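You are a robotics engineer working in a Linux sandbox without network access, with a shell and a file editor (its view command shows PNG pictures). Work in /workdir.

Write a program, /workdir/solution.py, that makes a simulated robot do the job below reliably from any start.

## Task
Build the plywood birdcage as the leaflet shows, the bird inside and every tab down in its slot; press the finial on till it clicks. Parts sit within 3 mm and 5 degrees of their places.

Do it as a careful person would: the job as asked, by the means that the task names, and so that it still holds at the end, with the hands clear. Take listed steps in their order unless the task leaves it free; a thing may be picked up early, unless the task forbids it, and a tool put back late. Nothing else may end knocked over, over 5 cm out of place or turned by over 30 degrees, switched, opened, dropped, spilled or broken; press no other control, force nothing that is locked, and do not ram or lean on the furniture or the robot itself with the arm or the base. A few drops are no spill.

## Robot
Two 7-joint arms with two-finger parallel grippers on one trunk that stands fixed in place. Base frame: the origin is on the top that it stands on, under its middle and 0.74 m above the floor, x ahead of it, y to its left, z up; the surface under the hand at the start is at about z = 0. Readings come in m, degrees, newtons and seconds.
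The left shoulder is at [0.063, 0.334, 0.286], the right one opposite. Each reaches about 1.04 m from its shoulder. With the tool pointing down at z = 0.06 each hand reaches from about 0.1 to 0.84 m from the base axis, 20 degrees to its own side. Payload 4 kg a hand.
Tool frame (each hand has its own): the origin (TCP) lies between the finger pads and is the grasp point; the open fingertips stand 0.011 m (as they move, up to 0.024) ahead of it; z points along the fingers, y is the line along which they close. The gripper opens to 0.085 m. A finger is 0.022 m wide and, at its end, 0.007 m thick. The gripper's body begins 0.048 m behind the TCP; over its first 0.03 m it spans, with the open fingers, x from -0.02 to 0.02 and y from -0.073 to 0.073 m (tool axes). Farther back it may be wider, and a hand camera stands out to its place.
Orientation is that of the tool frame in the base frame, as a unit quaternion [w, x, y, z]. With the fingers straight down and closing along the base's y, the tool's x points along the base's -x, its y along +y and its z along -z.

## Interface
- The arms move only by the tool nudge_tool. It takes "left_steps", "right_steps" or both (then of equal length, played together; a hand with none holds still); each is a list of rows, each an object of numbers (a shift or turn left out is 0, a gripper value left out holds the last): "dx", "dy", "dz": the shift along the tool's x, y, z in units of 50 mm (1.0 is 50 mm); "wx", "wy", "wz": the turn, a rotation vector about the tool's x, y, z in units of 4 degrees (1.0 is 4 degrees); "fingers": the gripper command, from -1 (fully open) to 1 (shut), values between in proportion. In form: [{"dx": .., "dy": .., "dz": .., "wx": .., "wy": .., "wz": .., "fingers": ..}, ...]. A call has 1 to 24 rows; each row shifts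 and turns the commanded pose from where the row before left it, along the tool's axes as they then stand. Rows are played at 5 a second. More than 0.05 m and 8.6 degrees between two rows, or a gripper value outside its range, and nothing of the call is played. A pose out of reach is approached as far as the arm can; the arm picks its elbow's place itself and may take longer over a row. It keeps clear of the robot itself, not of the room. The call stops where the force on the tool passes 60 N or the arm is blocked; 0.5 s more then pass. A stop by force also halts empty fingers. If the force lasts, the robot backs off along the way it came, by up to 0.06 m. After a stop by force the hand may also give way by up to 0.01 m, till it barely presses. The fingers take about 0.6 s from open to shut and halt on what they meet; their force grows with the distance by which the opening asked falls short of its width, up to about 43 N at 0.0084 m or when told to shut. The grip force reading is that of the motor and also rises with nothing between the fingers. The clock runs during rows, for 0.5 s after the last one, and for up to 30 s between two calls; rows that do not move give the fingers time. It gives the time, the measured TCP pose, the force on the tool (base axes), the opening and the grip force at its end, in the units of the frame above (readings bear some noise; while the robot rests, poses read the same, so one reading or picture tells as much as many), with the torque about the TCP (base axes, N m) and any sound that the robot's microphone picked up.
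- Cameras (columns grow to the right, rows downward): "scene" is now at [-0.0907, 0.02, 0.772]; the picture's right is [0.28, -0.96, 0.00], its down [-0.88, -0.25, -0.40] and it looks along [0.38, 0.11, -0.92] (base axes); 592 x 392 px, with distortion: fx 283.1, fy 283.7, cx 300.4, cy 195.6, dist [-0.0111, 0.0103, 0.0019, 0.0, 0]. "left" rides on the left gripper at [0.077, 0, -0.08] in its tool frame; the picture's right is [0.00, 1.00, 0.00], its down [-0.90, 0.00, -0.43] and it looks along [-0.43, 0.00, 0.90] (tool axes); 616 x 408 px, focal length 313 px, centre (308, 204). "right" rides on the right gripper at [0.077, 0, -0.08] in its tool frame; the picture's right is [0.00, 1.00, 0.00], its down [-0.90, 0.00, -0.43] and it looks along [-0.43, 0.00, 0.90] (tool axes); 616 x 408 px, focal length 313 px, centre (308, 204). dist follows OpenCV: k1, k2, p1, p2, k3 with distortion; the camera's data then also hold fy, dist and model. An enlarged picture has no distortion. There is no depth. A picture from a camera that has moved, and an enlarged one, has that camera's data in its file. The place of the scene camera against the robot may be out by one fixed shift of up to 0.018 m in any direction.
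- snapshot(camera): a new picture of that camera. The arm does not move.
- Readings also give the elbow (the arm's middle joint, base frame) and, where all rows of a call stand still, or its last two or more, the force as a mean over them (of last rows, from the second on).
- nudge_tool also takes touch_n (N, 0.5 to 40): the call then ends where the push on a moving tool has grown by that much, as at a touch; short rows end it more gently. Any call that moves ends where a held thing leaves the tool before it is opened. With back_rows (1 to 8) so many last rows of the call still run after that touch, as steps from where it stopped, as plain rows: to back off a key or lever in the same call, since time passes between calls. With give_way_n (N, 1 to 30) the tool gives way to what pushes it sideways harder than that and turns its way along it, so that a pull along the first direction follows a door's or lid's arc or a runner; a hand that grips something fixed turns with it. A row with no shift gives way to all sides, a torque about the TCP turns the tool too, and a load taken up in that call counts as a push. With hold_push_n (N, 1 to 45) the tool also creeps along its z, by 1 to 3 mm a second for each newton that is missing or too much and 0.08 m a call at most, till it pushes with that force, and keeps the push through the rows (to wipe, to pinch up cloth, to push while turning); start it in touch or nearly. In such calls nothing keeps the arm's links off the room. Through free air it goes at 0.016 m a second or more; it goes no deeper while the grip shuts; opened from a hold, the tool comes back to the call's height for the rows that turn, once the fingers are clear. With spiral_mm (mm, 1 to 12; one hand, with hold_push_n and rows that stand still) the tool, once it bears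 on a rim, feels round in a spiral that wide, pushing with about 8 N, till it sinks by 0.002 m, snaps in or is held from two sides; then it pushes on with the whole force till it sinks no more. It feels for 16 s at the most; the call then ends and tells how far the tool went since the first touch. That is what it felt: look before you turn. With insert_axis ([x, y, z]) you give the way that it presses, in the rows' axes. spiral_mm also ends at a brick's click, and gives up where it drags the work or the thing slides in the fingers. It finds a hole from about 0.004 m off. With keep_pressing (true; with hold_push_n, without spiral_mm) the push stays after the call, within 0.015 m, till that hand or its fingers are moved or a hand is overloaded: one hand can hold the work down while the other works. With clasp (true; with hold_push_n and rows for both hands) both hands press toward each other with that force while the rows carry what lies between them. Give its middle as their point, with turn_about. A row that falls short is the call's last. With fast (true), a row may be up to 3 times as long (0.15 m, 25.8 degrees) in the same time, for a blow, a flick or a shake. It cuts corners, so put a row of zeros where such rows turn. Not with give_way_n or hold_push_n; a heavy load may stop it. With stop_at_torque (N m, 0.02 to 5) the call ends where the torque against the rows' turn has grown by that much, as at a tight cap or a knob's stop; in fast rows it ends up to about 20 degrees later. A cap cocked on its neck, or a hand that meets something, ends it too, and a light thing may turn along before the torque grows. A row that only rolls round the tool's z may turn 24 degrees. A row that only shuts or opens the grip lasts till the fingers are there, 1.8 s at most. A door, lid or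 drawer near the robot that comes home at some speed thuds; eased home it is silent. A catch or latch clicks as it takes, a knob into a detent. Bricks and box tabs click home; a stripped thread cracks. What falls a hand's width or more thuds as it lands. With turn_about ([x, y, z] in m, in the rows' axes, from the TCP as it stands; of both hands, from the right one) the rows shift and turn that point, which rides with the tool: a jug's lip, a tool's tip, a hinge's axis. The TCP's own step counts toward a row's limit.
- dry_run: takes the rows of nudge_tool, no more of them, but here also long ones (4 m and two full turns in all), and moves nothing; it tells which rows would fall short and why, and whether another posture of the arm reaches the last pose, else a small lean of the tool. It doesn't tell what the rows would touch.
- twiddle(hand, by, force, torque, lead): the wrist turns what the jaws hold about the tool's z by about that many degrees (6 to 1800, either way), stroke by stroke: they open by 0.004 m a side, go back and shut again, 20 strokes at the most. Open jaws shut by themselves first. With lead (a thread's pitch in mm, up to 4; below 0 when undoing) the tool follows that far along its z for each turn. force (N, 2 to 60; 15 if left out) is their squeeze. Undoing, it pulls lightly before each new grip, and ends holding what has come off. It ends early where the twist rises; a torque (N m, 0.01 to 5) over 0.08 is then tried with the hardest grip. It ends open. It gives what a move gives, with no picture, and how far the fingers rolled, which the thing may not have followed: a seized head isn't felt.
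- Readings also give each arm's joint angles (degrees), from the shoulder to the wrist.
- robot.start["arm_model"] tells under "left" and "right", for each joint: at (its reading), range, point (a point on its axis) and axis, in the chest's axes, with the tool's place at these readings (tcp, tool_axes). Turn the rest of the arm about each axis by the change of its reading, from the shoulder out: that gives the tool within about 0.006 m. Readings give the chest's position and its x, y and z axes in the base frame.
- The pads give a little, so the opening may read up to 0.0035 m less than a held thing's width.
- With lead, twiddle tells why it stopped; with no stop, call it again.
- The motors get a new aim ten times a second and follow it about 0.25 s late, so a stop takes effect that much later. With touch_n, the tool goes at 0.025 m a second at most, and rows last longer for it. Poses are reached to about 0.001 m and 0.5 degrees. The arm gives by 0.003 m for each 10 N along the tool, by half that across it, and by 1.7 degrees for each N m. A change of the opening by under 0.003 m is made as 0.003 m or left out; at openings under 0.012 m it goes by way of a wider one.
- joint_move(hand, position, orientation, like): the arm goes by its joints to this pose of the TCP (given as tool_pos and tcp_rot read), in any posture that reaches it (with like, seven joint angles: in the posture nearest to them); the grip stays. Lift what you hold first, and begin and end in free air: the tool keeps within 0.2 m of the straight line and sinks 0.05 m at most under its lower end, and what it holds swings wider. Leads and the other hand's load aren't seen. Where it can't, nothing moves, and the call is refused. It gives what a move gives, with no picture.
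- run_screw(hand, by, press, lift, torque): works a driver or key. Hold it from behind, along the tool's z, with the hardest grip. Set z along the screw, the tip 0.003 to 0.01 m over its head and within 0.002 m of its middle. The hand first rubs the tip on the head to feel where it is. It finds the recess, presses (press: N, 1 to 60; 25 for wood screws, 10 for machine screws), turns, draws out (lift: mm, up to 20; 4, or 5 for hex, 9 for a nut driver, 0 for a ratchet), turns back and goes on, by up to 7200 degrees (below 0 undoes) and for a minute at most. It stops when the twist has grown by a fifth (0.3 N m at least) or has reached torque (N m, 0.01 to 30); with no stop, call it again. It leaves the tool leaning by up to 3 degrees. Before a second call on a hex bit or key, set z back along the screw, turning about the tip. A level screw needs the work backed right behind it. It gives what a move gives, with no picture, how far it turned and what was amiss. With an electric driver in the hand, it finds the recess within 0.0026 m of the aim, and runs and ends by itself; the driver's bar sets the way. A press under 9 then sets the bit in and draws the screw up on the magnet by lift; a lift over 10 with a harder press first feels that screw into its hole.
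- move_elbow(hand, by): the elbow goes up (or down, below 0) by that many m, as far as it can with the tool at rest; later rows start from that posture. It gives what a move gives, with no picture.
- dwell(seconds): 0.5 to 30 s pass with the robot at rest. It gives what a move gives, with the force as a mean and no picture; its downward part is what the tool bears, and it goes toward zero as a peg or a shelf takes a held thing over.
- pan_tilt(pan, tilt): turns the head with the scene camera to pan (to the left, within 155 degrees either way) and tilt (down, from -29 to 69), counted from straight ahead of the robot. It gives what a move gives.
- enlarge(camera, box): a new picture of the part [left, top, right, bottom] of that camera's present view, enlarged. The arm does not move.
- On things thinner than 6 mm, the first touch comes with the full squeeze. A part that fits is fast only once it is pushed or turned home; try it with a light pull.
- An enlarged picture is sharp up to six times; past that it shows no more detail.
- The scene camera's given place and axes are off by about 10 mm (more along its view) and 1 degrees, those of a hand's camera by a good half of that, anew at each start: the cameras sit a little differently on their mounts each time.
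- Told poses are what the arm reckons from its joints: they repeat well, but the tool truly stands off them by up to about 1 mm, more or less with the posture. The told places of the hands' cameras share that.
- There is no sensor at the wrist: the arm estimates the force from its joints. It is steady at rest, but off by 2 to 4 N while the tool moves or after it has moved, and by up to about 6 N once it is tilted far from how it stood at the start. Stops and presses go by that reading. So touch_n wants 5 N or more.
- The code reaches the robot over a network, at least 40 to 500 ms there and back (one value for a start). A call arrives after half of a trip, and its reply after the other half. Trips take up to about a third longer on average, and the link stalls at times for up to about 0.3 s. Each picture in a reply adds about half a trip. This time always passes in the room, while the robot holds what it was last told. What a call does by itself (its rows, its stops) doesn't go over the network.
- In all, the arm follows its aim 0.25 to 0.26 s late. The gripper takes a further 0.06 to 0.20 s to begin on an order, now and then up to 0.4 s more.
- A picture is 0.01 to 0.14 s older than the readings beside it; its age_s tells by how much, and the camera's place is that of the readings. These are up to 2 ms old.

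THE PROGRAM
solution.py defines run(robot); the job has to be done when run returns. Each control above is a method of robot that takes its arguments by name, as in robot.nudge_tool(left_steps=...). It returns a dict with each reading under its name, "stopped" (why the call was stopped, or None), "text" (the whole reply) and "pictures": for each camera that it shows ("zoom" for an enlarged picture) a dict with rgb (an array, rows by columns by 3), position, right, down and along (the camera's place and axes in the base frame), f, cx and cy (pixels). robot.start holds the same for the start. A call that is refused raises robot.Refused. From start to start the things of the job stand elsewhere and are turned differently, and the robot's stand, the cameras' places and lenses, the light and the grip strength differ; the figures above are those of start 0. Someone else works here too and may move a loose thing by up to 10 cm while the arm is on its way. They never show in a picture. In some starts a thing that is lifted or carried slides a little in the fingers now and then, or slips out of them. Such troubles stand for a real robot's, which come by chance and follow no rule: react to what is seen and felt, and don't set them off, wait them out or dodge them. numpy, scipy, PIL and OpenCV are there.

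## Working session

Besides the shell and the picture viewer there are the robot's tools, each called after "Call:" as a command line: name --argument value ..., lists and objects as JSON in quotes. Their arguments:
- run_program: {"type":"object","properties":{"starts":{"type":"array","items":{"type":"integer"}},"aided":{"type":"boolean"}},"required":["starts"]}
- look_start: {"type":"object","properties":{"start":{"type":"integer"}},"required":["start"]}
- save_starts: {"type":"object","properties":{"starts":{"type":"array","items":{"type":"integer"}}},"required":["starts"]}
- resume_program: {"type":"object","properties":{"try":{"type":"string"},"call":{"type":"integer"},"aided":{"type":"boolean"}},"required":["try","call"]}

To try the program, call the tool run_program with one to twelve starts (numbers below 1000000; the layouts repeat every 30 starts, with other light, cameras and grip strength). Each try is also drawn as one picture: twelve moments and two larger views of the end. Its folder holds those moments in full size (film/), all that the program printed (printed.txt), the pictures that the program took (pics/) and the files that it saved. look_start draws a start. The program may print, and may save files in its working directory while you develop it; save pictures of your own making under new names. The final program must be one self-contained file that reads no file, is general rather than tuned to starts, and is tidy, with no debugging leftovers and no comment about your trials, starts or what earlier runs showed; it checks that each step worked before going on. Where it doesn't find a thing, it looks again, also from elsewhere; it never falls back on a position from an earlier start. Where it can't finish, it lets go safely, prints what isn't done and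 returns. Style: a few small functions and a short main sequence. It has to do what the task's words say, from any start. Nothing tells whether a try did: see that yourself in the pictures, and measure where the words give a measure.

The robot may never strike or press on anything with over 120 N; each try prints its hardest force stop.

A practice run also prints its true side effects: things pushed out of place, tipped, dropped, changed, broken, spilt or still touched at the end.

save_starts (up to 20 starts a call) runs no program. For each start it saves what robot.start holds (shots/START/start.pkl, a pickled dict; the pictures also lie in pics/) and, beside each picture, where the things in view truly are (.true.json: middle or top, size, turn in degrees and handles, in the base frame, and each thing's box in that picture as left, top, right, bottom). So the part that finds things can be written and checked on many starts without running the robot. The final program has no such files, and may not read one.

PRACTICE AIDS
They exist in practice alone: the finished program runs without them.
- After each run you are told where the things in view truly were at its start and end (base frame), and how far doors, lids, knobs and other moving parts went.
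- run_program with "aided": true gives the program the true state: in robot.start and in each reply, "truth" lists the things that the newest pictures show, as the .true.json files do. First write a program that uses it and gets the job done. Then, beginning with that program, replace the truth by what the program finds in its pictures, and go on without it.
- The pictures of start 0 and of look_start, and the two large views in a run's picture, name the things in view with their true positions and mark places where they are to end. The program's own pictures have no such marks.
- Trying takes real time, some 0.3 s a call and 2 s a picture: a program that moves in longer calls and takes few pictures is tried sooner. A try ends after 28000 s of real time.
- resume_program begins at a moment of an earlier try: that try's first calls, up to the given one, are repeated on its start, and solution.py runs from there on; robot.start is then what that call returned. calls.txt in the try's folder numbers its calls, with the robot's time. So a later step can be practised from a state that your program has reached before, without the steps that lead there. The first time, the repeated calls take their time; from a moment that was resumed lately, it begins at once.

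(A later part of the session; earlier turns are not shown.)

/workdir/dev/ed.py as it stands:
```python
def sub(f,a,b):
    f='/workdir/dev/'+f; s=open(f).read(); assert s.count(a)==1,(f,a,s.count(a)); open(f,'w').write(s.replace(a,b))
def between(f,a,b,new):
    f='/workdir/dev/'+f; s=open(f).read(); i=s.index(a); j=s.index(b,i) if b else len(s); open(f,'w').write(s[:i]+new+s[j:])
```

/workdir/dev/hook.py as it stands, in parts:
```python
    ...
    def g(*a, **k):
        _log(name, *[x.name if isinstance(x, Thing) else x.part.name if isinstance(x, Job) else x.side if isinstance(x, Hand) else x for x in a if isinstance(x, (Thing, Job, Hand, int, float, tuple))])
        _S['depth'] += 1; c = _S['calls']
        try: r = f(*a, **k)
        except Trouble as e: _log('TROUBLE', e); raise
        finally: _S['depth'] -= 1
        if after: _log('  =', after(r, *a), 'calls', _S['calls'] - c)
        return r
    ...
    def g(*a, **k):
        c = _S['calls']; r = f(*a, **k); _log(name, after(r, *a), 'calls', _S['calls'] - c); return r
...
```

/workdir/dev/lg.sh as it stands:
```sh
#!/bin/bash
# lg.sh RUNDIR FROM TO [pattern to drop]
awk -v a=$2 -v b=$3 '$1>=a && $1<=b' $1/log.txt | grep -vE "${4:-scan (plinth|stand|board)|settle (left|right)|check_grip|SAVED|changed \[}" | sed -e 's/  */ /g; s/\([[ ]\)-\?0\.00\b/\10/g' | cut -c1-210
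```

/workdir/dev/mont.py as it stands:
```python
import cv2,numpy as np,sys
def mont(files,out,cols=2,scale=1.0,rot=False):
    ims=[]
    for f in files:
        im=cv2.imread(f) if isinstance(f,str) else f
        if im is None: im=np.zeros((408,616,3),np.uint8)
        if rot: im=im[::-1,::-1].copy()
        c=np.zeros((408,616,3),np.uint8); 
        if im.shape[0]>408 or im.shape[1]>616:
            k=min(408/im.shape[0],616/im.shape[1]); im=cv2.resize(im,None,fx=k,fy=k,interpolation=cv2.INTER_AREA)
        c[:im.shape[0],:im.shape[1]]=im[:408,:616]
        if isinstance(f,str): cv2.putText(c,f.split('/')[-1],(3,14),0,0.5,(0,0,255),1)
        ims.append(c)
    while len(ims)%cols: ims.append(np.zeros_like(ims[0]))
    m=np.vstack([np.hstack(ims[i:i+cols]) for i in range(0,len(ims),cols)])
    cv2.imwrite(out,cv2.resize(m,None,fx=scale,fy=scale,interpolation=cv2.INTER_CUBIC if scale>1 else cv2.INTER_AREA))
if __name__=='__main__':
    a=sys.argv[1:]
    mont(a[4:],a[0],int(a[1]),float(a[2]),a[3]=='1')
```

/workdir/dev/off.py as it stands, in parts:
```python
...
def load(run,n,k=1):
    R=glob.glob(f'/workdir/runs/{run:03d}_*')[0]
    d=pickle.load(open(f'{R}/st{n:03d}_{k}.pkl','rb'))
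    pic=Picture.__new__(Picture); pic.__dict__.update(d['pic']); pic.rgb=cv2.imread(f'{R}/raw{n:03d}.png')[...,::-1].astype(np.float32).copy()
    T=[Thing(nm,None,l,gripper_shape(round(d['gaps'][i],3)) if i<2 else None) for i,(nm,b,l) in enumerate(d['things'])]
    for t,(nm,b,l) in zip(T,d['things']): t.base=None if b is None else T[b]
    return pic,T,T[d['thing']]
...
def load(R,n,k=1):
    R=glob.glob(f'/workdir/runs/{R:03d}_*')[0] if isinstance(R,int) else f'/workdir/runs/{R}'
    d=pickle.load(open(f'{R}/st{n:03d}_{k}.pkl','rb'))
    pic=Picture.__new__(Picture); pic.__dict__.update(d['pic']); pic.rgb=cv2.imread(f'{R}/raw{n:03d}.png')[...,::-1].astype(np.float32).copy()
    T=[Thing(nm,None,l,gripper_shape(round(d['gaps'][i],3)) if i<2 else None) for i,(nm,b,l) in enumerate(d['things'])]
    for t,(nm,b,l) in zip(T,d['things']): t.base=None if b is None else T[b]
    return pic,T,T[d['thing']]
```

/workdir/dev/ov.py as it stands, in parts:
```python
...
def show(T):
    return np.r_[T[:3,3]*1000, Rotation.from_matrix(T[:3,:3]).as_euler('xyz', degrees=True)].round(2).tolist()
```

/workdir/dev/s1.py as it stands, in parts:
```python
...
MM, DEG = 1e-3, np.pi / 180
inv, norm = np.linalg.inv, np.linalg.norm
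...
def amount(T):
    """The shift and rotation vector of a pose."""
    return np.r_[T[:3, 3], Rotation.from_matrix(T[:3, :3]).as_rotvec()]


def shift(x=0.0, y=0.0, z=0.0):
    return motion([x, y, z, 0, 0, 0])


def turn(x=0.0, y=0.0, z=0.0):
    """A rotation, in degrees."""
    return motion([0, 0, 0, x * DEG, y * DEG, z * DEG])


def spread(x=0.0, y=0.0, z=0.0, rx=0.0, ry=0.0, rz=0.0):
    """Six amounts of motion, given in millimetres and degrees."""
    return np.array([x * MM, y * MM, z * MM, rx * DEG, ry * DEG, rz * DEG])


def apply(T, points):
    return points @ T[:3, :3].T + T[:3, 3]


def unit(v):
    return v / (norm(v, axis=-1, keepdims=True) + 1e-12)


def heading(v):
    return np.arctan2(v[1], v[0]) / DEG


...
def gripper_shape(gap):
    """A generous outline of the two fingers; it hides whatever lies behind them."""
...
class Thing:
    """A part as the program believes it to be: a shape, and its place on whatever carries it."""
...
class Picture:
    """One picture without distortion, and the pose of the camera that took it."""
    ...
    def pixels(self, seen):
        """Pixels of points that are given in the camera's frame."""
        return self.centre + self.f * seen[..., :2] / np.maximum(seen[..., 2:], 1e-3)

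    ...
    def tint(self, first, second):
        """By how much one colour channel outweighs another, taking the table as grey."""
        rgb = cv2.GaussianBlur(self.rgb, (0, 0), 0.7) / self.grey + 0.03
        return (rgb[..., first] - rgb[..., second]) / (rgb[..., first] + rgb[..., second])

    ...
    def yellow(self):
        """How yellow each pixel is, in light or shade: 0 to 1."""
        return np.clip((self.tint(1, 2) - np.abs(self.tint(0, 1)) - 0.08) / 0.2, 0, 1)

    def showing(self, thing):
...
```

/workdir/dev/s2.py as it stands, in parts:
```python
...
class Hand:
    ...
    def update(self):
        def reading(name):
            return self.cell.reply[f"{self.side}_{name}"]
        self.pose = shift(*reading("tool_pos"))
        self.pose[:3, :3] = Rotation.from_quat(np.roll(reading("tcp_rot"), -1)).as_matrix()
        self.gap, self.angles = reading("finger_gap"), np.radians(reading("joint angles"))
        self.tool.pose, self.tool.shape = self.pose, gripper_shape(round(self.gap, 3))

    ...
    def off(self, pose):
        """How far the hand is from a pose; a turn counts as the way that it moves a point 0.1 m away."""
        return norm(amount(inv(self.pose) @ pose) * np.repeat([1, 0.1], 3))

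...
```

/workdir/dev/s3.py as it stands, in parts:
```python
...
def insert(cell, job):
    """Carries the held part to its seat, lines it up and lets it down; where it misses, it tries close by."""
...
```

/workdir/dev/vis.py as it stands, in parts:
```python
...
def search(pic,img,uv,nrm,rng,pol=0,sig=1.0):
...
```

View /tmp/m.png

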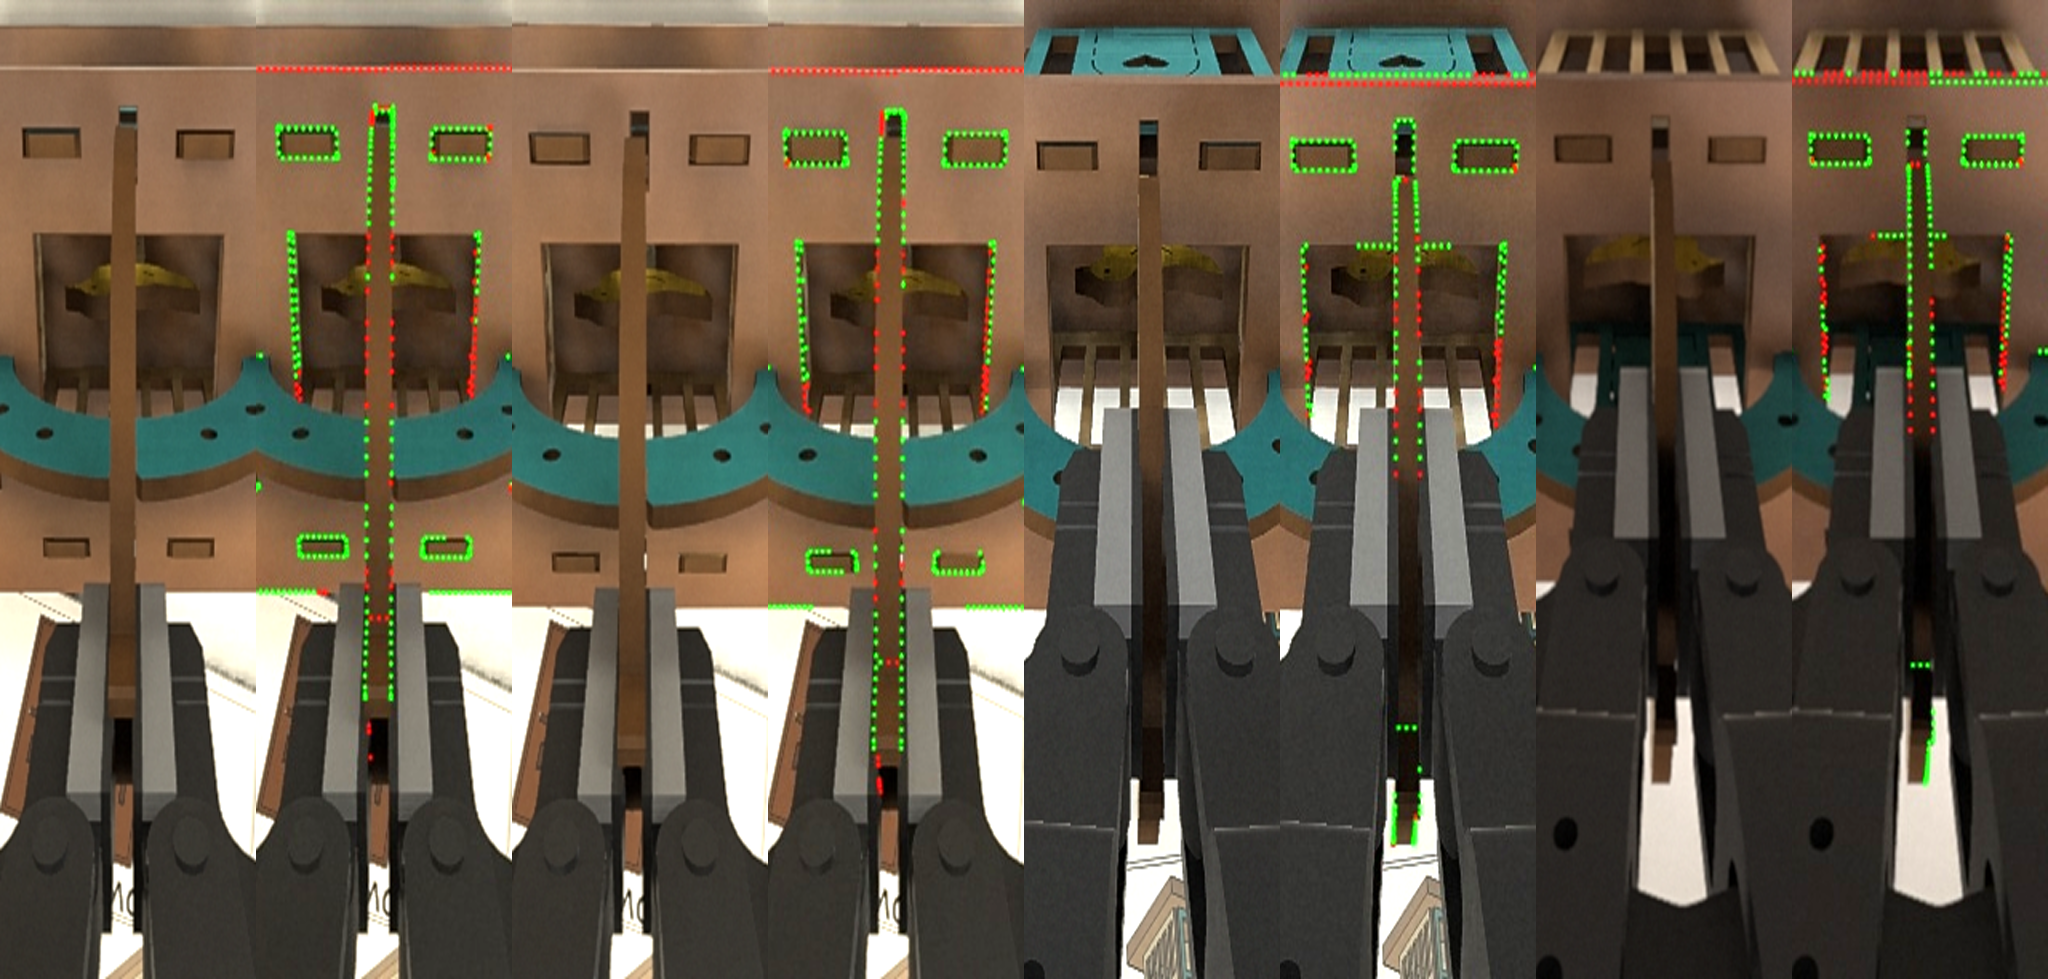

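```bash
cd /workdir; cat > /tmp/a.py <<'E'
import re,glob,numpy as np
for R in sorted(glob.glob('/workdir/runs/032_*')+glob.glob('/workdir/runs/029_*')):
    L=open(R+'/log.txt').read().split('\n'); st=None; out=[]
    def tr(l):
        m=re.search(r'TRUE (.*)-est \[(.*?)\] yaw (\S+) tilt (\S+)',l)
        if not m: return None
        v=np.array(m[2].split(),float); a=np.radians(float(m[3]))
        return m[1],np.array([v[0]*np.cos(a)+v[1]*np.sin(a), -v[0]*np.sin(a)+v[1]*np.cos(a), v[2]]),m[4]
    for l in L:
        if '= gap' in l: g=tr(l); st=0
        elif st==0 and 'lower' in l: p=tr(l); st=1; h=l.split('[')[1].split()[2]
        elif st==1 and 'measure' in l and 'inhand' in l:
            q=tr(l); st=2; ih=l.split('inhand [')[1].split(']')[0].split()
        elif st==2 and 'lower' in l:
            st=None
            if g and p and q: print(R[-11:], '%-12s'%g[0],'grasp x %5.1f | felt x %5.1f z %5.1f tilt %s | seen x %5.1f z %5.1f | inhand z %5s ry %5s | first lower %s'%(g[1][0],p[1][0],p[1][2],p[2],q[1][0],q[1][2],ih[2],ih[4], l.split('[')[1].split()[2]))
E
python3 /tmp/a.py
```

```text
032_start16 bird         grasp x   1.0 | felt x   1.3 z  -0.0 tilt 0 | seen x   0.6 z  -0.2 | inhand z -0.45 ry -0.43 | first lower 1.20
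032_start16 door         grasp x   0.9 | felt x   1.5 z  -1.0 tilt 0 | seen x   1.3 z  -0.8 | inhand z -0.22 ry -0.05 | first lower 1.07
032_start16 side         grasp x   0.7 | felt x   1.2 z  -0.3 tilt 0 | seen x   0.1 z  -0.5 | inhand z -0.30 ry  0.03 | first lower 0.65
032_start16 side         grasp x   0.7 | felt x   1.3 z  -0.5 tilt 0 | seen x   1.1 z  -1.2 | inhand z -0.82 ry -0.18 | first lower 12.19
032_start16 side         grasp x  -0.6 | felt x  -0.5 z   0.2 tilt 0 | seen x   1.1 z  -0.7 | inhand z -0.76 ry -0.34 | first lower 0.63
032_start16 roof frame   grasp x  -0.3 | felt x   0.1 z  -0.2 tilt 0 | seen x  -0.7 z  -0.7 | inhand z  0.06 ry -0.22 | first lower 0.35
032_start16 slotted arch grasp x  -0.2 | felt x  -0.5 z  -0.1 tilt 0 | seen x  -1.1 z  -1.2 | inhand z -0.16 ry  0.54 | first lower -0.13
032_start16 spiked arch  grasp x   1.0 | felt x   1.0 z  -1.2 tilt 0 | seen x   1.8 z   0.1 | inhand z -0.24 ry -1.76 | first lower 0.83
032_start24 bird         grasp x   0.7 | felt x   1.1 z  -0.4 tilt 1 | seen x   0.6 z  -0.2 | inhand z -0.49 ry  0.15 | first lower 0.41
032_start24 door         grasp x   0.9 | felt x   1.7 z -12.4 tilt 0 | seen x   0.4 z  -0.7 | inhand z 10.81 ry -0.26 | first lower 0.57
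032_start24 side         grasp x   0.0 | felt x   0.8 z  -6.8 tilt 0 | seen x   0.4 z  -1.1 | inhand z  6.35 ry  0.49 | first lower 0.46
032_start24 side         grasp x  -0.3 | felt x  -0.5 z  -9.0 tilt 0 | seen x  -0.9 z   0.1 | inhand z  7.91 ry -0.21 | first lower 0.31
032_start24 side         grasp x   0.2 | felt x   0.4 z  -4.5 tilt 0 | seen x   0.5 z  -0.6 | inhand z  3.01 ry -0.02 | first lower 0.47
032_start24 roof frame   grasp x  -0.7 | felt x  -0.1 z  -1.8 tilt 1 | seen x  -0.6 z  -0.5 | inhand z  1.62 ry  0.09 | first lower -0.31
032_start24 slotted arch grasp x   0.6 | felt x   0.5 z  -0.2 tilt 0 | seen x   0.6 z  -0.3 | inhand z  0.54 ry  0.25 | first lower -0.01
032_start24 spiked arch  grasp x   0.7 | felt x   0.3 z  -2.9 tilt 1 | seen x   1.6 z   0.9 | inhand z  3.76 ry -0.20 | first lower 8.44
032_start24 spiked arch  grasp x  -0.3 | felt x  -0.1 z  -3.8 tilt 4 | seen x  -0.0 z   2.9 | inhand z  5.95 ry -2.15 | first lower 19.01
032_start24 spiked arch  grasp x   0.1 | felt x   0.3 z  -3.1 tilt 3 | seen x  -0.0 z   3.3 | inhand z  5.86 ry -0.39 | first lower 19.75
/032_start6 bird         grasp x  -0.3 | felt x  -0.3 z  -0.0 tilt 1 | seen x   0.2 z  -0.0 | inhand z -0.35 ry -1.73 | first lower 0.85
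/032_start6 door         grasp x  -1.1 | felt x   0.5 z  -5.0 tilt 3 | seen x  -0.5 z   0.9 | inhand z  4.93 ry  0.66 | first lower 0.21
/032_start6 side         grasp x   1.0 | felt x  -0.0 z  -0.8 tilt 0 | seen x  -0.0 z  -0.4 | inhand z  0.65 ry -0.15 | first lower 0.15
/032_start6 side         grasp x  -0.1 | felt x  -0.4 z  -0.5 tilt 0 | seen x   0.8 z  -1.0 | inhand z -0.92 ry -0.02 | first lower 0.91
/032_start6 side         grasp x   0.2 | felt x   0.0 z  -1.1 tilt 0 | seen x  -0.3 z  -0.7 | inhand z -0.27 ry -0.00 | first lower 0.29
/032_start6 roof frame   grasp x  -0.7 | felt x  -1.2 z  -0.7 tilt 0 | seen x   0.3 z  -0.5 | inhand z -0.58 ry  0.16 | first lower 0.30
/032_start6 slotted arch grasp x  -0.2 | felt x  -0.1 z  -0.6 tilt 0 | seen x   0.9 z  -0.3 | inhand z  0.94 ry -1.23 | first lower -0.64
/032_start6 spiked arch  grasp x   0.6 | felt x   0.1 z  -1.1 tilt 0 | seen x   0.2 z  -0.5 | inhand z  0.48 ry -1.22 | first lower 0.48
/032_start8 bird         grasp x  -0.8 | felt x  -0.7 z  -4.9 tilt 1 | seen x  -0.8 z   0.1 | inhand z  4.17 ry -1.30 | first lower 0.79
/032_start8 door         grasp x  -0.5 | felt x   0.1 z  -0.3 tilt 1 | seen x  -0.8 z   0.0 | inhand z -0.09 ry  0.91 | first lower 0.47
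/032_start8 side         grasp x   0.8 | felt x  -0.5 z  -0.3 tilt 0 | seen x   0.4 z  -0.8 | inhand z -0.71 ry  0.23 | first lower 0.05
/032_start8 side         grasp x   0.8 | felt x   1.3 z  -0.9 tilt 0 | seen x   0.6 z  -1.1 | inhand z -0.34 ry  0.22 | first lower 1.27
/032_start8 side         grasp x   0.6 | felt x   0.0 z  -0.7 tilt 0 | seen x  -0.2 z  -1.0 | inhand z  0.41 ry -0.08 | first lower 0.44
/032_start8 roof frame   grasp x  -1.3 | felt x  -0.8 z  -1.2 tilt 0 | seen x  -0.8 z  -0.1 | inhand z  1.05 ry -0.18 | first lower 0.41
/032_start8 slotted arch grasp x  -0.7 | felt x  -0.1 z  -5.9 tilt 0 | seen x  -1.5 z  -0.3 | inhand z  5.04 ry  0.57 | first lower 0.03
/032_start8 spiked arch  grasp x  -0.9 | felt x  -1.6 z  -1.7 tilt 0 | seen x   0.3 z  -0.7 | inhand z  1.11 ry  0.34 | first lower -0.03
/032_start9 bird         grasp x  -0.9 | felt x  -0.8 z  -0.9 tilt 0 | seen x  -1.1 z  -0.8 | inhand z  0.83 ry -0.19 | first lower -0.27
/032_start9 door         grasp x   0.1 | felt x   0.5 z  -0.9 tilt 0 | seen x   1.0 z  -0.7 | inhand z  1.15 ry -0.40 | first lower 0.26
/032_start9 side         grasp x   1.1 | felt x   1.0 z  -0.5 tilt 0 | seen x   1.9 z  -1.0 | inhand z -0.58 ry -0.46 | first lower 0.90
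/032_start9 side         grasp x   0.7 | felt x   1.2 z   0.2 tilt 0 | seen x   0.8 z  -1.2 | inhand z -0.15 ry -0.65 | first lower 1.22
/032_start9 side         grasp x  -0.1 | felt x  -0.6 z  -6.8 tilt 0 | seen x   0.7 z  -0.6 | inhand z  5.85 ry  0.06 | first lower 0.37
/032_start9 roof frame   grasp x  -1.3 | felt x  -1.0 z  -0.6 tilt 0 | seen x  -0.8 z  -0.9 | inhand z  0.53 ry -0.11 | first lower 0.27
/032_start9 slotted arch grasp x  -0.6 | felt x  -0.4 z  -0.2 tilt 0 | seen x  -0.8 z  -0.7 | inhand z  0.66 ry  0.56 | first lower -0.33
/032_start9 spiked arch  grasp x  -1.0 | felt x  -0.9 z  -0.7 tilt 0 | seen x  -0.1 z  -0.0 | inhand z  0.04 ry -0.55 | first lower 0.01
```

```bash
cd /workdir; cat > /tmp/fin.py <<'E'
exec(open('/workdir/dev/off.py').read())
import re,os
data=[]
for R in ('032_start6','032_start8','032_start9','032_start16','029_start3','029_start4','029_start11','031_start3'):
    for f in sorted(glob.glob(f'/workdir/runs/{R}/st*_*.pkl')):
        n,k=map(int,re.findall(r'st(\d+)_(\d)',f)[0])
        d=pickle.load(open(f,'rb'))
        if d['things'][d['thing']][0]!='finial' or any(x[0]==R and x[1]==n for x in data): continue
        pic,T,t=load(R,n,k)
        dist=(inv(pic.pose)@t.pose)[2,3]
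        if t.base is None and pic.f/dist>3000 and dist<0.2: data.append((R,n,pic,T,t)); print(R,n,round(pic.f/dist),round(dist,3),show(t.pose))
pickle.dump([(R,n) for R,n,*_ in data],open('/tmp/finlist.pkl','wb'))
ims=[]
for R,n,pic,T,t in data:
    c=pic.pixels(apply(inv(pic.pose)@t.pose,np.array([[0,0,.014]])))[0].astype(int)
    im=cv2.getRectSubPix(pic.rgb[...,::-1].copy(),(150,150),tuple(map(float,c)))
    ims.append(cv2.resize(np.clip(im*1.3,0,255).astype(np.uint8),None,fx=2,fy=2,interpolation=cv2.INTER_CUBIC))
while len(ims)%6: ims.append(0*ims[0])
cv2.imwrite('/tmp/m.png',np.vstack([np.hstack(ims[i:i+6]) for i in range(0,len(ims),6)]))
E
python3 /tmp/fin.py
```

```text
032_start6 263 3426 0.16 [422.51, 116.9, 9.96, 180.0, 84.0, -155.77]
032_start6 408 3343 0.158 [347.42, -31.03, 9.96, -180.0, 84.0, -58.68]
032_start8 270 3588 0.161 [513.33, -227.74, 9.96, 180.0, 84.0, -176.42]
032_start8 292 3583 0.162 [513.38, -229.71, 9.96, -180.0, 84.0, -171.94]
032_start8 312 3582 0.162 [516.49, -229.01, 9.96, -180.0, 84.0, -173.46]
032_start8 385 3344 0.162 [316.89, -100.37, 23.96, -180.0, 84.0, -167.38]
032_start8 435 3350 0.172 [338.63, -101.95, 23.96, 180.0, 84.0, -5.74]
032_start8 463 3370 0.171 [339.28, -103.87, 23.96, 180.0, 84.0, -8.61]
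032_start9 285 3454 0.159 [455.13, -281.63, 9.96, -180.0, 84.0, 22.87]
032_start16 329 3622 0.149 [472.71, -19.25, 9.96, 180.0, 84.0, -34.45]
029_start3 288 3433 0.17 [461.27, -47.67, 11.3, 180.0, 77.0, 81.77]
029_start4 318 3464 0.147 [462.29, 1.8, 11.3, 180.0, 77.0, 177.96]
029_start11 278 3397 0.159 [390.68, -157.56, 25.3, 180.0, 77.0, -44.91]
031_start3 292 3346 0.168 [461.06, -45.61, 9.96, -180.0, 84.0, 85.76]
```

View /tmp/m.png

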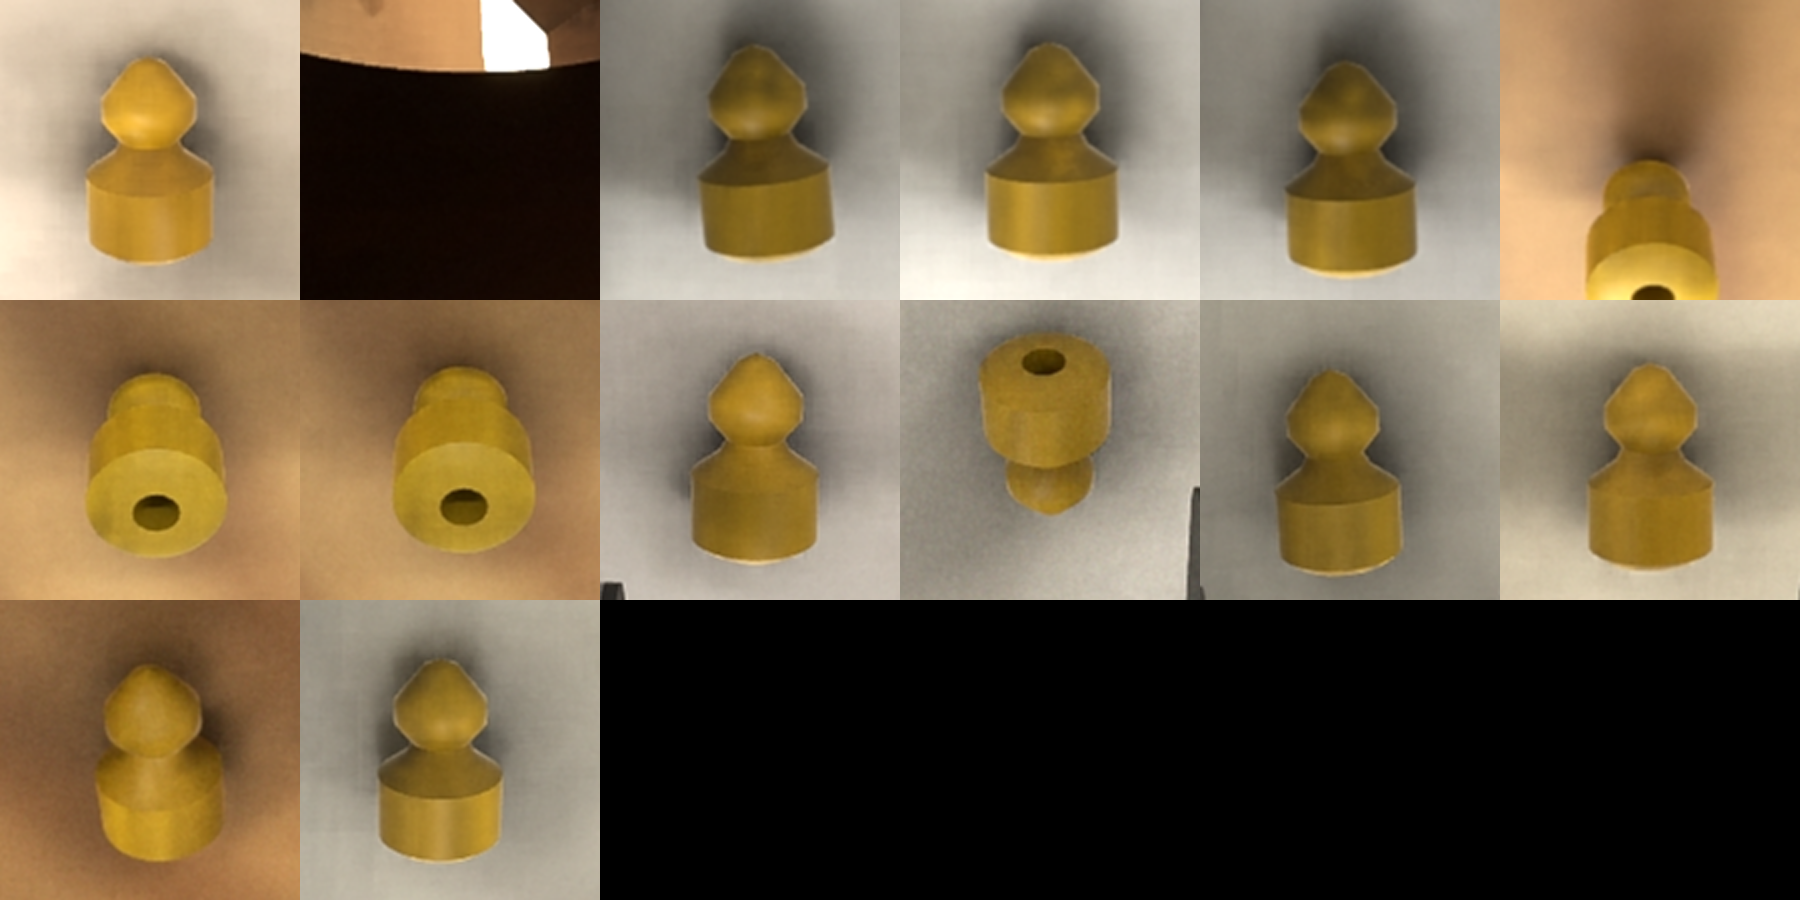

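```bash
cd /workdir; cat > /tmp/fin2.py <<'E'
exec(open('/workdir/dev/off.py').read())
L=[('032_start6',263),('032_start8',270),('032_start8',292),('032_start8',312),('032_start9',285),('032_start16',329),('029_start3',288),('029_start4',318),('029_start11',278),('031_start3',292),('032_start8',435),('032_start8',463)]
D=[]
for R,n in L:
    pic,T,t=load(R,n,1)
    y=cv2.resize(pic.yellow,None,fx=4,fy=4,interpolation=cv2.INTER_CUBIC)
    cs=cv2.findContours((y>0.5).astype(np.uint8),cv2.RETR_EXTERNAL,cv2.CHAIN_APPROX_NONE)[0]
    c=max(cs,key=cv2.contourArea)[::8,0]/4-0.375
    rays=unit(np.c_[(c-pic.centre)/pic.f,np.ones(len(c))]@pic.pose[:3,:3].T)
    D.append((pic.pose[:3,3],rays,t.pose,0.014 if t.pose[2,3]>0.02 else 0))
def sd(prof,P):
    q=np.c_[np.hypot(P[:,0],P[:,1]),P[:,2]]*1000
    poly=np.vstack([[(-5,prof[0,1])],prof,[(-5,prof[-1,1])]]); a,b=poly[:-1],poly[1:]
    t=np.clip(((q[:,None]-a)*(b-a)).sum(2)/((b-a)**2).sum(1),0,1); d=norm(q[:,None]-a-t[...,None]*(b-a),axis=2).min(1)
    inside=(q[:,1]>prof[0,1])&(q[:,1]<prof[-1,1])&(q[:,0]<np.interp(q[:,1],prof[:,1],prof[:,0]))
    return np.where(inside,-d,d)
P0=np.array([(8.5,0),(9,1),(9,11),(3.8,16.2),(6.5,19.6),(6.5,22.6),(1.5,28)])
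def pose(k,x):
    o,rays,T0,g=D[k]
    if k>=10: return shift(T0[0,3]+x[0]*MM-0.018,T0[1,3]+x[1]*MM,g+0.028+x[4]*MM)@turn(x=180+x[2],y=x[3])
    return shift(T0[0,3]+x[0]*MM,T0[1,3]+x[1]*MM,g+x[4]*MM)@turn(z=heading(T0[:,2])+x[2])@shift(0.0116)@turn(y=102+x[3])@shift(-0.009,0,-0.011)
def res1(k,prof,x):
    o,rays,T0,g=D[k]; T=pose(k,x); s=norm(T[:3,3]-o)+np.linspace(-.025,.025,101)
    P=apply(inv(T),(o+rays[:,None]*s[:,None]).reshape(-1,3))
    return sd(prof,P).reshape(len(rays),-1).min(1)
def res(v):
    prof=P0+v[:14].reshape(7,2)*np.r_[[(1,0)],np.ones((6,2))]
    X=v[14:].reshape(-1,5)
    return np.concatenate([res1(k,prof,X[k]) for k in range(len(D))]+[v[:14]*0.1,(X*[0,0,0,0.02,1]).ravel()])
X=np.array([least_squares(lambda x:np.r_[res1(k,P0,x),x*[0,0,0,0.1,3]],np.zeros(5),diff_step=None,x_scale=1,loss='soft_l1').x for k in range(len(D))])
print(X.round(1))
r=least_squares(res,np.r_[np.zeros(14),X.ravel()],loss='soft_l1',f_scale=0.2,max_nfev=12)
prof=P0+r.x[:14].reshape(7,2)*np.r_[[(1,0)],np.ones((6,2))]
print(prof.round(2).tolist()); X=r.x[14:].reshape(-1,5)
for k in range(len(D)): print(L[k],X[k].round(1),res1(k,prof,X[k]).std().round(2))
E
timeout 550 python3 /tmp/fin2.py
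```

```text
[[ -7.4  -3.7   1.7  23.   -0.2]
 [ -5.9  -3.8   5.8  17.5  -0.3]
 [ -5.8  -1.    0.4  17.1  -0.2]
 [ -8.6  -1.9   2.5  17.7  -0.2]
 [  6.9   3.5  -0.6  21.6  -0.2]
 [  4.3  -1.9   1.4   9.5  -0.3]
 [  2.3   9.1   3.8  18.1  -0.1]
 [ -8.2   0.5  -0.1  18.   -0.2]
 [  1.7   1.4   6.  -12.5  -0.1]
 [  2.5   9.1  -1.   25.4  -0.2]
 [ -1.1   2.4   0.   -0.   -0.2]
 [ -1.8   4.3  -0.2   0.1  -0.2]]
[[9.35, 0.0], [8.21, -0.97], [8.53, 9.06], [3.37, 13.68], [6.26, 18.13], [5.95, 20.58], [1.82, 25.96]]
('032_start6', 263) [-2.6 -1.3  1.1  7.6 -0. ] 0.13
('032_start8', 270) [-2.4 -3.2  5.8  9.4 -0.2] 0.17
('032_start8', 292) [-1.8 -0.5  1.1  6.2 -0.2] 0.15
('032_start8', 312) [-4.8 -1.3  2.8  7.8 -0.2] 0.16
('032_start9', 285) [ 2.3  1.6 -0.2  7.  -0.3] 0.11
('032_start16', 329) [ 2.7 -0.8  1.6  3.6 -0.1] 0.07
('029_start3', 288) [1.9 4.2 3.1 4.1 0.4] 0.1
('029_start4', 318) [-4.3  0.3  0.2  8.1  0. ] 0.1
('029_start11', 278) [ -3.1   5.8   6.7 -15.5   5.2] 0.14
('031_start3', 292) [ 2.   3.7 -1.  10.9  0.1] 0.13
('032_start8', 435) [-3.7  2.6 -0.4  0.8  1.1] 0.09
('032_start8', 463) [-4.4  4.5  0.1 -0.2  1.2] 0.09
```

```bash
cd /workdir; dev/lg.sh runs/032_start16 337 365 'best (board|stand|plinth)'; cd runs/032_start16; python3 ../../dev/mont.py /tmp/m.png 2 1 0 $(ls ov3[45]*.jpg | head -6)
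```

```text
347 695 spot_finial finial
351 703 best finial [0.96 0.87 0.62 0.61] moved 8.3 [368.47 -115.08 23.96 -180.00 84.00 -167.50]
351 703 best finial [0.99] moved 1.1 [369.36 -115.76 23.97 179.99 83.97 -164.92]
351 703 lay_elsewhere finial
351 703 plan NONE calls 0
351 703 regroup finial
359 725 spot_finial finial
363 732 best finial [0.98 0.88 0.65 0.61] moved 7.6 [369.62 -115.37 23.96 180.00 84.00 -164.38]
363 732 best finial [0.99] moved 0.5 [369.40 -115.81 23.97 -180.00 83.96 -164.71]
363 732 lay_elsewhere finial
363 732 plan NONE calls 0
363 732 regroup finial
```

View /tmp/m.png

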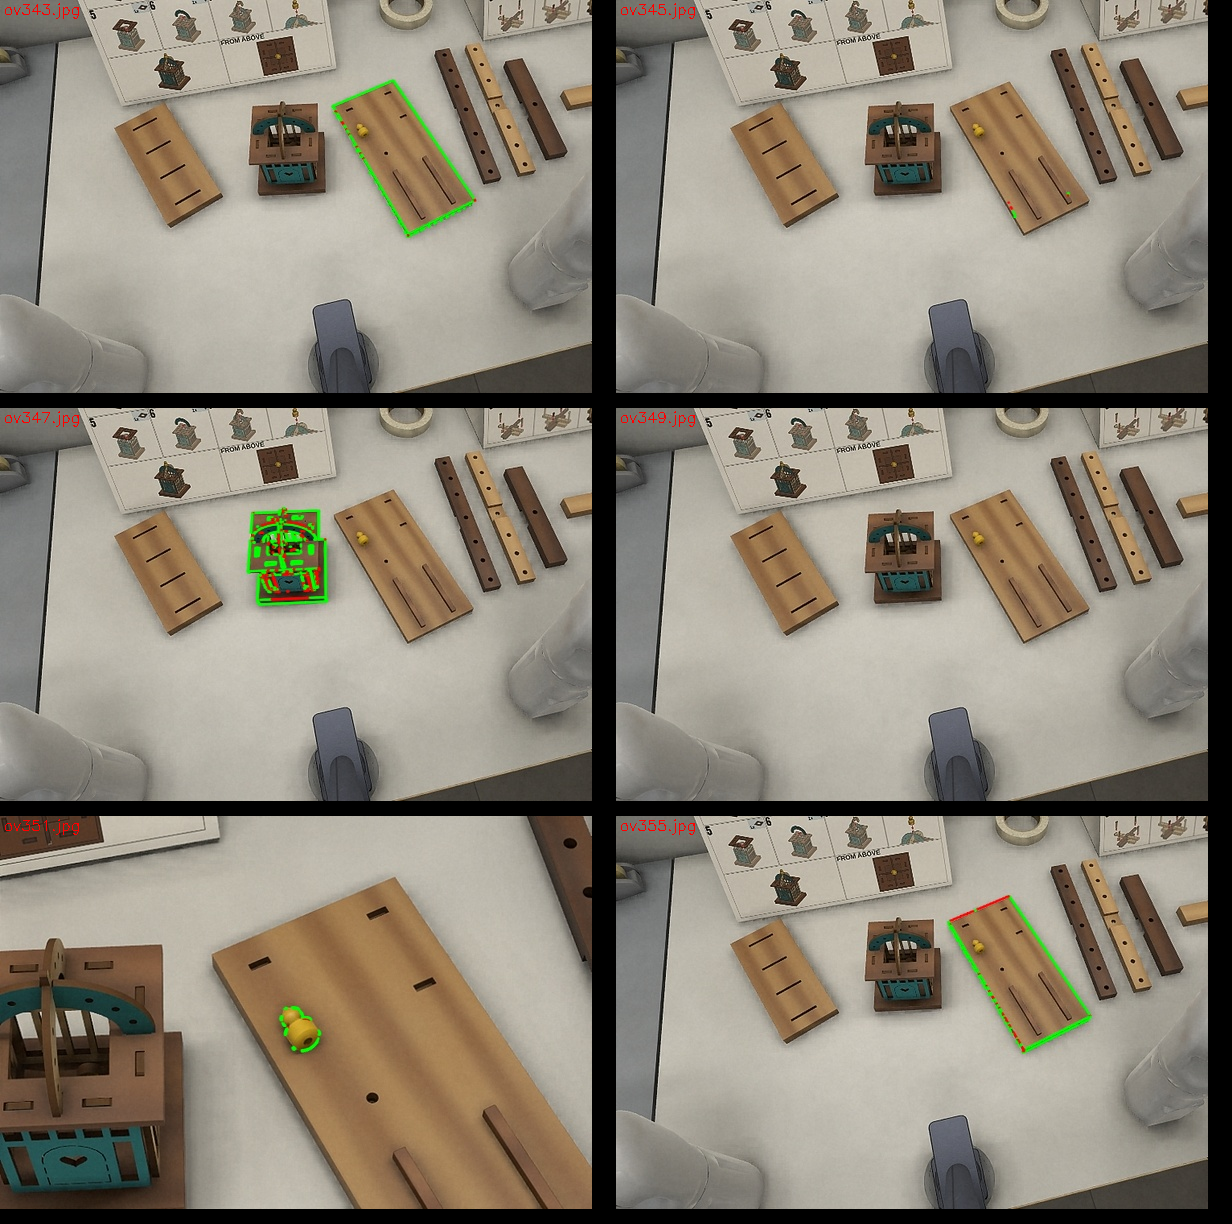

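```bash
cd /workdir; python3 - <<'E'
import json,glob
for s in range(30):
    for t in (lambda d: d if isinstance(d,list) else d.get('things',d))(json.load(open(glob.glob(f'shots/{s}/pics/*scene.true.json')[0] if glob.glob(f'shots/{s}/pics/*scene.true.json') else glob.glob(f'shots/{s}/**/*scene*.true.json',recursive=True)[0]))):
        if 'finial' in t['name'] and s<4: print(s,t)
E
sed -i 's/return shift(T0\[0,3\]+x\[0\]\*MM,T0\[1,3\]+x\[1\]\*MM,g+x\[4\]\*MM)@turn(z=heading(T0\[:,2\])+x\[2\])@shift(0.0116)@turn(y=102+x\[3\])@shift(-0.009,0,-0.011)/return shift(T0[0,3]+x[0]*MM,T0[1,3]+x[1]*MM,g+x[4]*MM+0.008)@turn(z=heading(T0[:,2])+x[2])@shift(0.014)@turn(y=(90 if k==8 else 102.4)+x[3])@shift(0,0,-0.014)/; s/\[0,0,0,0.02,1\]/[0,0,0,3,0.5]/; s/\[0,0,0,0.1,3\]/[0,0,0,3,3]/' /tmp/fin2.py; timeout 550 python3 /tmp/fin2.py | tail -13
```

```text
0 {'name': 'yellow finial', 'centre': [0.223, 0.053, 0.008], 'size': [0.018, 0.018, 0.028], 'yaw': 25.0, 'tilt': 102, 'foot_top_z': [-0.006, 0.022], 'box': [314, 205, 323, 214]}
1 {'name': 'yellow finial', 'centre': [0.244, -0.086, 0.008], 'size': [0.018, 0.018, 0.028], 'yaw': 122.0, 'tilt': 102, 'foot_top_z': [-0.006, 0.022], 'box': [291, 187, 298, 196]}
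2 {'name': 'yellow finial', 'centre': [0.496, -0.203, 0.008], 'size': [0.018, 0.018, 0.028], 'yaw': 108.0, 'tilt': 102, 'foot_top_z': [-0.006, 0.022], 'box': [396, 166, 403, 173]}
3 {'name': 'yellow finial', 'centre': [0.461, -0.059, 0.008], 'size': [0.018, 0.018, 0.028], 'yaw': -44.0, 'tilt': 102, 'foot_top_z': [-0.006, 0.022], 'box': [369, 154, 378, 161]}
[[7.72, 0.0], [8.47, 0.51], [8.45, 9.41], [3.19, 14.01], [6.15, 18.46], [5.98, 20.96], [1.87, 26.4]]
('032_start6', 263) [ 0.4  0.2  0.8 -0.   0.1] 0.11
('032_start8', 270) [ 0.6 -2.7  5.9  0.  -1.6] 0.17
('032_start8', 292) [ 0.7 -0.2  1.4  0.  -1.4] 0.14
('032_start8', 312) [-2.  -0.9  3.   0.  -1.2] 0.15
('032_start9', 285) [-0.5  0.5 -0.1  0.  -0.5] 0.11
('032_start16', 329) [ 1.6 -0.1  1.7  0.   1.2] 0.17
('029_start3', 288) [ 1.7  1.2  2.9 -0.   0.9] 0.1
('029_start4', 318) [-1.   0.1  0.3 -0.  -0.2] 0.1
('029_start11', 278) [-3.1  5.5  5.9 -0.1  6.9] 0.23
('031_start3', 292) [ 1.6 -0.5 -1.   0.   0.3] 0.12
('032_start8', 435) [-5.9  2.7 -0.1  0.   5.1] 0.11
('032_start8', 463) [-6.7  4.8 -0.   0.   5.3] 0.11
```

```bash
cd /workdir; python3 - <<'E'
exec(open('/workdir/dev/ed.py').read())
sub('s1.py','''        """How yellow each pixel is, in light or shade: 0 to 1."""
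        return np.clip((self.tint(1, 2) - np.abs(self.tint(0, 1)) - 0.08) / 0.2, 0, 1)
''','''        """How much of each pixel something yellow covers, in light or shade: 0 to 1."""
        r, g, b = cv2.split(cv2.GaussianBlur(self.rgb, (0, 0), 0.7) / self.grey)
        chroma, around = g - b - np.abs(r - g), np.ones((5, 5))
        near = cv2.dilate((self.tint(1, 2) - np.abs(self.tint(0, 1)) > 0.16).astype(np.uint8), around)
        return near * np.clip(1.6 * chroma / np.maximum(cv2.dilate(chroma, around), 0.05) - 0.3, 0, 1).astype(np.float32)
''')
sub('off.py',"pic.__dict__.update(d['pic']); pic.rgb=cv2.imread(f'{R}/raw{n:03d}.png')[...,::-1].astype(np.float32).copy()\n    T=[Thing(nm,None,l,gripper_shape(round(d['gaps'][i],3)) if i<2 else None) for i,(nm,b,l) in enumerate(d['things'])]\n    for t,(nm,b,l) in zip(T,d['things']): t.base=None if b is None else T[b]\n    return pic,T,T[d['thing']]\ndef A","pic.__dict__.update(d['pic']); pic.rgb=cv2.imread(f'{R}/raw{n:03d}.png')[...,::-1].astype(np.float32).copy()\n    T=[Thing(nm,None,l,gripper_shape(round(d['gaps'][i],3)) if i<2 else None) for i,(nm,b,l) in enumerate(d['things'])]\n    for t,(nm,b,l) in zip(T,d['things']): t.base=None if b is None else T[b]\n    return pic,T,T[d['thing']]\ndef A")
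E
cat > dev/off.py <<'E'
import sys,pickle,time,json,glob
for f in('s1','s2','s3','ov'): exec(open(f'/workdir/dev/{f}.py').read())
def A(T): return (amount(T)/spread(1,1,1,1,1,1)).round(2).tolist()
sys.path.insert(0,'/workdir/dev'); from mont import mont
def load(R,n,k=1):
    R=glob.glob(f'/workdir/runs/{R:03d}_*')[0] if isinstance(R,int) else f'/workdir/runs/{R}'
    d=pickle.load(open(f'{R}/st{n:03d}_{k}.pkl','rb'))
    pic=Picture.__new__(Picture); pic.__dict__.update({k:v for k,v in d['pic'].items() if k!='yellow'}); pic.rgb=cv2.imread(f'{R}/raw{n:03d}.png')[...,::-1].astype(np.float32).copy()
    T=[Thing(nm,None,l,gripper_shape(round(d['gaps'][i],3)) if i<2 else None) for i,(nm,b,l) in enumerate(d['things'])]
    for t,(nm,b,l) in zip(T,d['things']): t.base=None if b is None else T[b]
    return pic,T,T[d['thing']]
E
sed -i "s/,('029_start11',278)//; s/(90 if k==8 else 102.4)/102.4/; s/k>=10/k>=9/" /tmp/fin2.py; timeout 550 python3 /tmp/fin2.py | tail -12
cat > /tmp/a.py <<'E'
exec(open('/workdir/dev/off.py').read())
ims=[]
for R,n in (('032_start8',292),('032_start8',435),('032_start16',351),('032_start16',349),('032_start9',285),('029_start11',278)):
    pic,T,t=load(R,n,1)
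    ims.append(cv2.resize(np.hstack([pic.rgb[...,::-1], np.repeat(pic.yellow[...,None]*255,3,2)]),(1000,330)).astype(np.uint8))
cv2.imwrite('/tmp/m.png',np.vstack([np.hstack(ims[i:i+2]) for i in (0,2,4)]))
E
python3 /tmp/a.py
```

```text
[[6.99, 0.0], [8.88, 1.41], [8.95, 10.63], [3.46, 15.26], [6.48, 19.16], [6.36, 22.01], [1.99, 27.5]]
('032_start6', 263) [-0.9 -0.3  0.5 -0.  -0.6] 0.09
('032_start8', 270) [ 0.4 -2.8  6.2 -0.  -0.3] 0.13
('032_start8', 292) [ 0.6 -0.2  1.5 -0.  -0.1] 0.1
('032_start8', 312) [-2.2 -0.9  3.1 -0.  -0.1] 0.12
('032_start9', 285) [ 1.   0.9 -0.6  0.  -1.3] 0.11
('032_start16', 329) [ 2.3 -0.7  1.7  0.   1. ] 0.16
('029_start3', 288) [ 1.8  1.5  3.  -0.   2. ] 0.14
('029_start4', 318) [-2.5  0.2  0.2  0.  -1.4] 0.12
('031_start3', 292) [ 1.7 -1.1 -0.9  0.   2.2] 0.13
('032_start8', 435) [-1.4  2.3  0.1 -0.   0.6] 0.11
('032_start8', 463) [-2.1  4.2  0.2 -0.   0.6] 0.09Traceback (most recent call last):
  File "/tmp/a.py", line 4, in <module>
    pic,T,t=load(R,n,1)
            ~~~~^^^^^^^
  File "<string>", line 7, in load
FileNotFoundError: [Errno 2] No such file or directory: '/workdir/runs/032_start16/st349_1.pkl'
```

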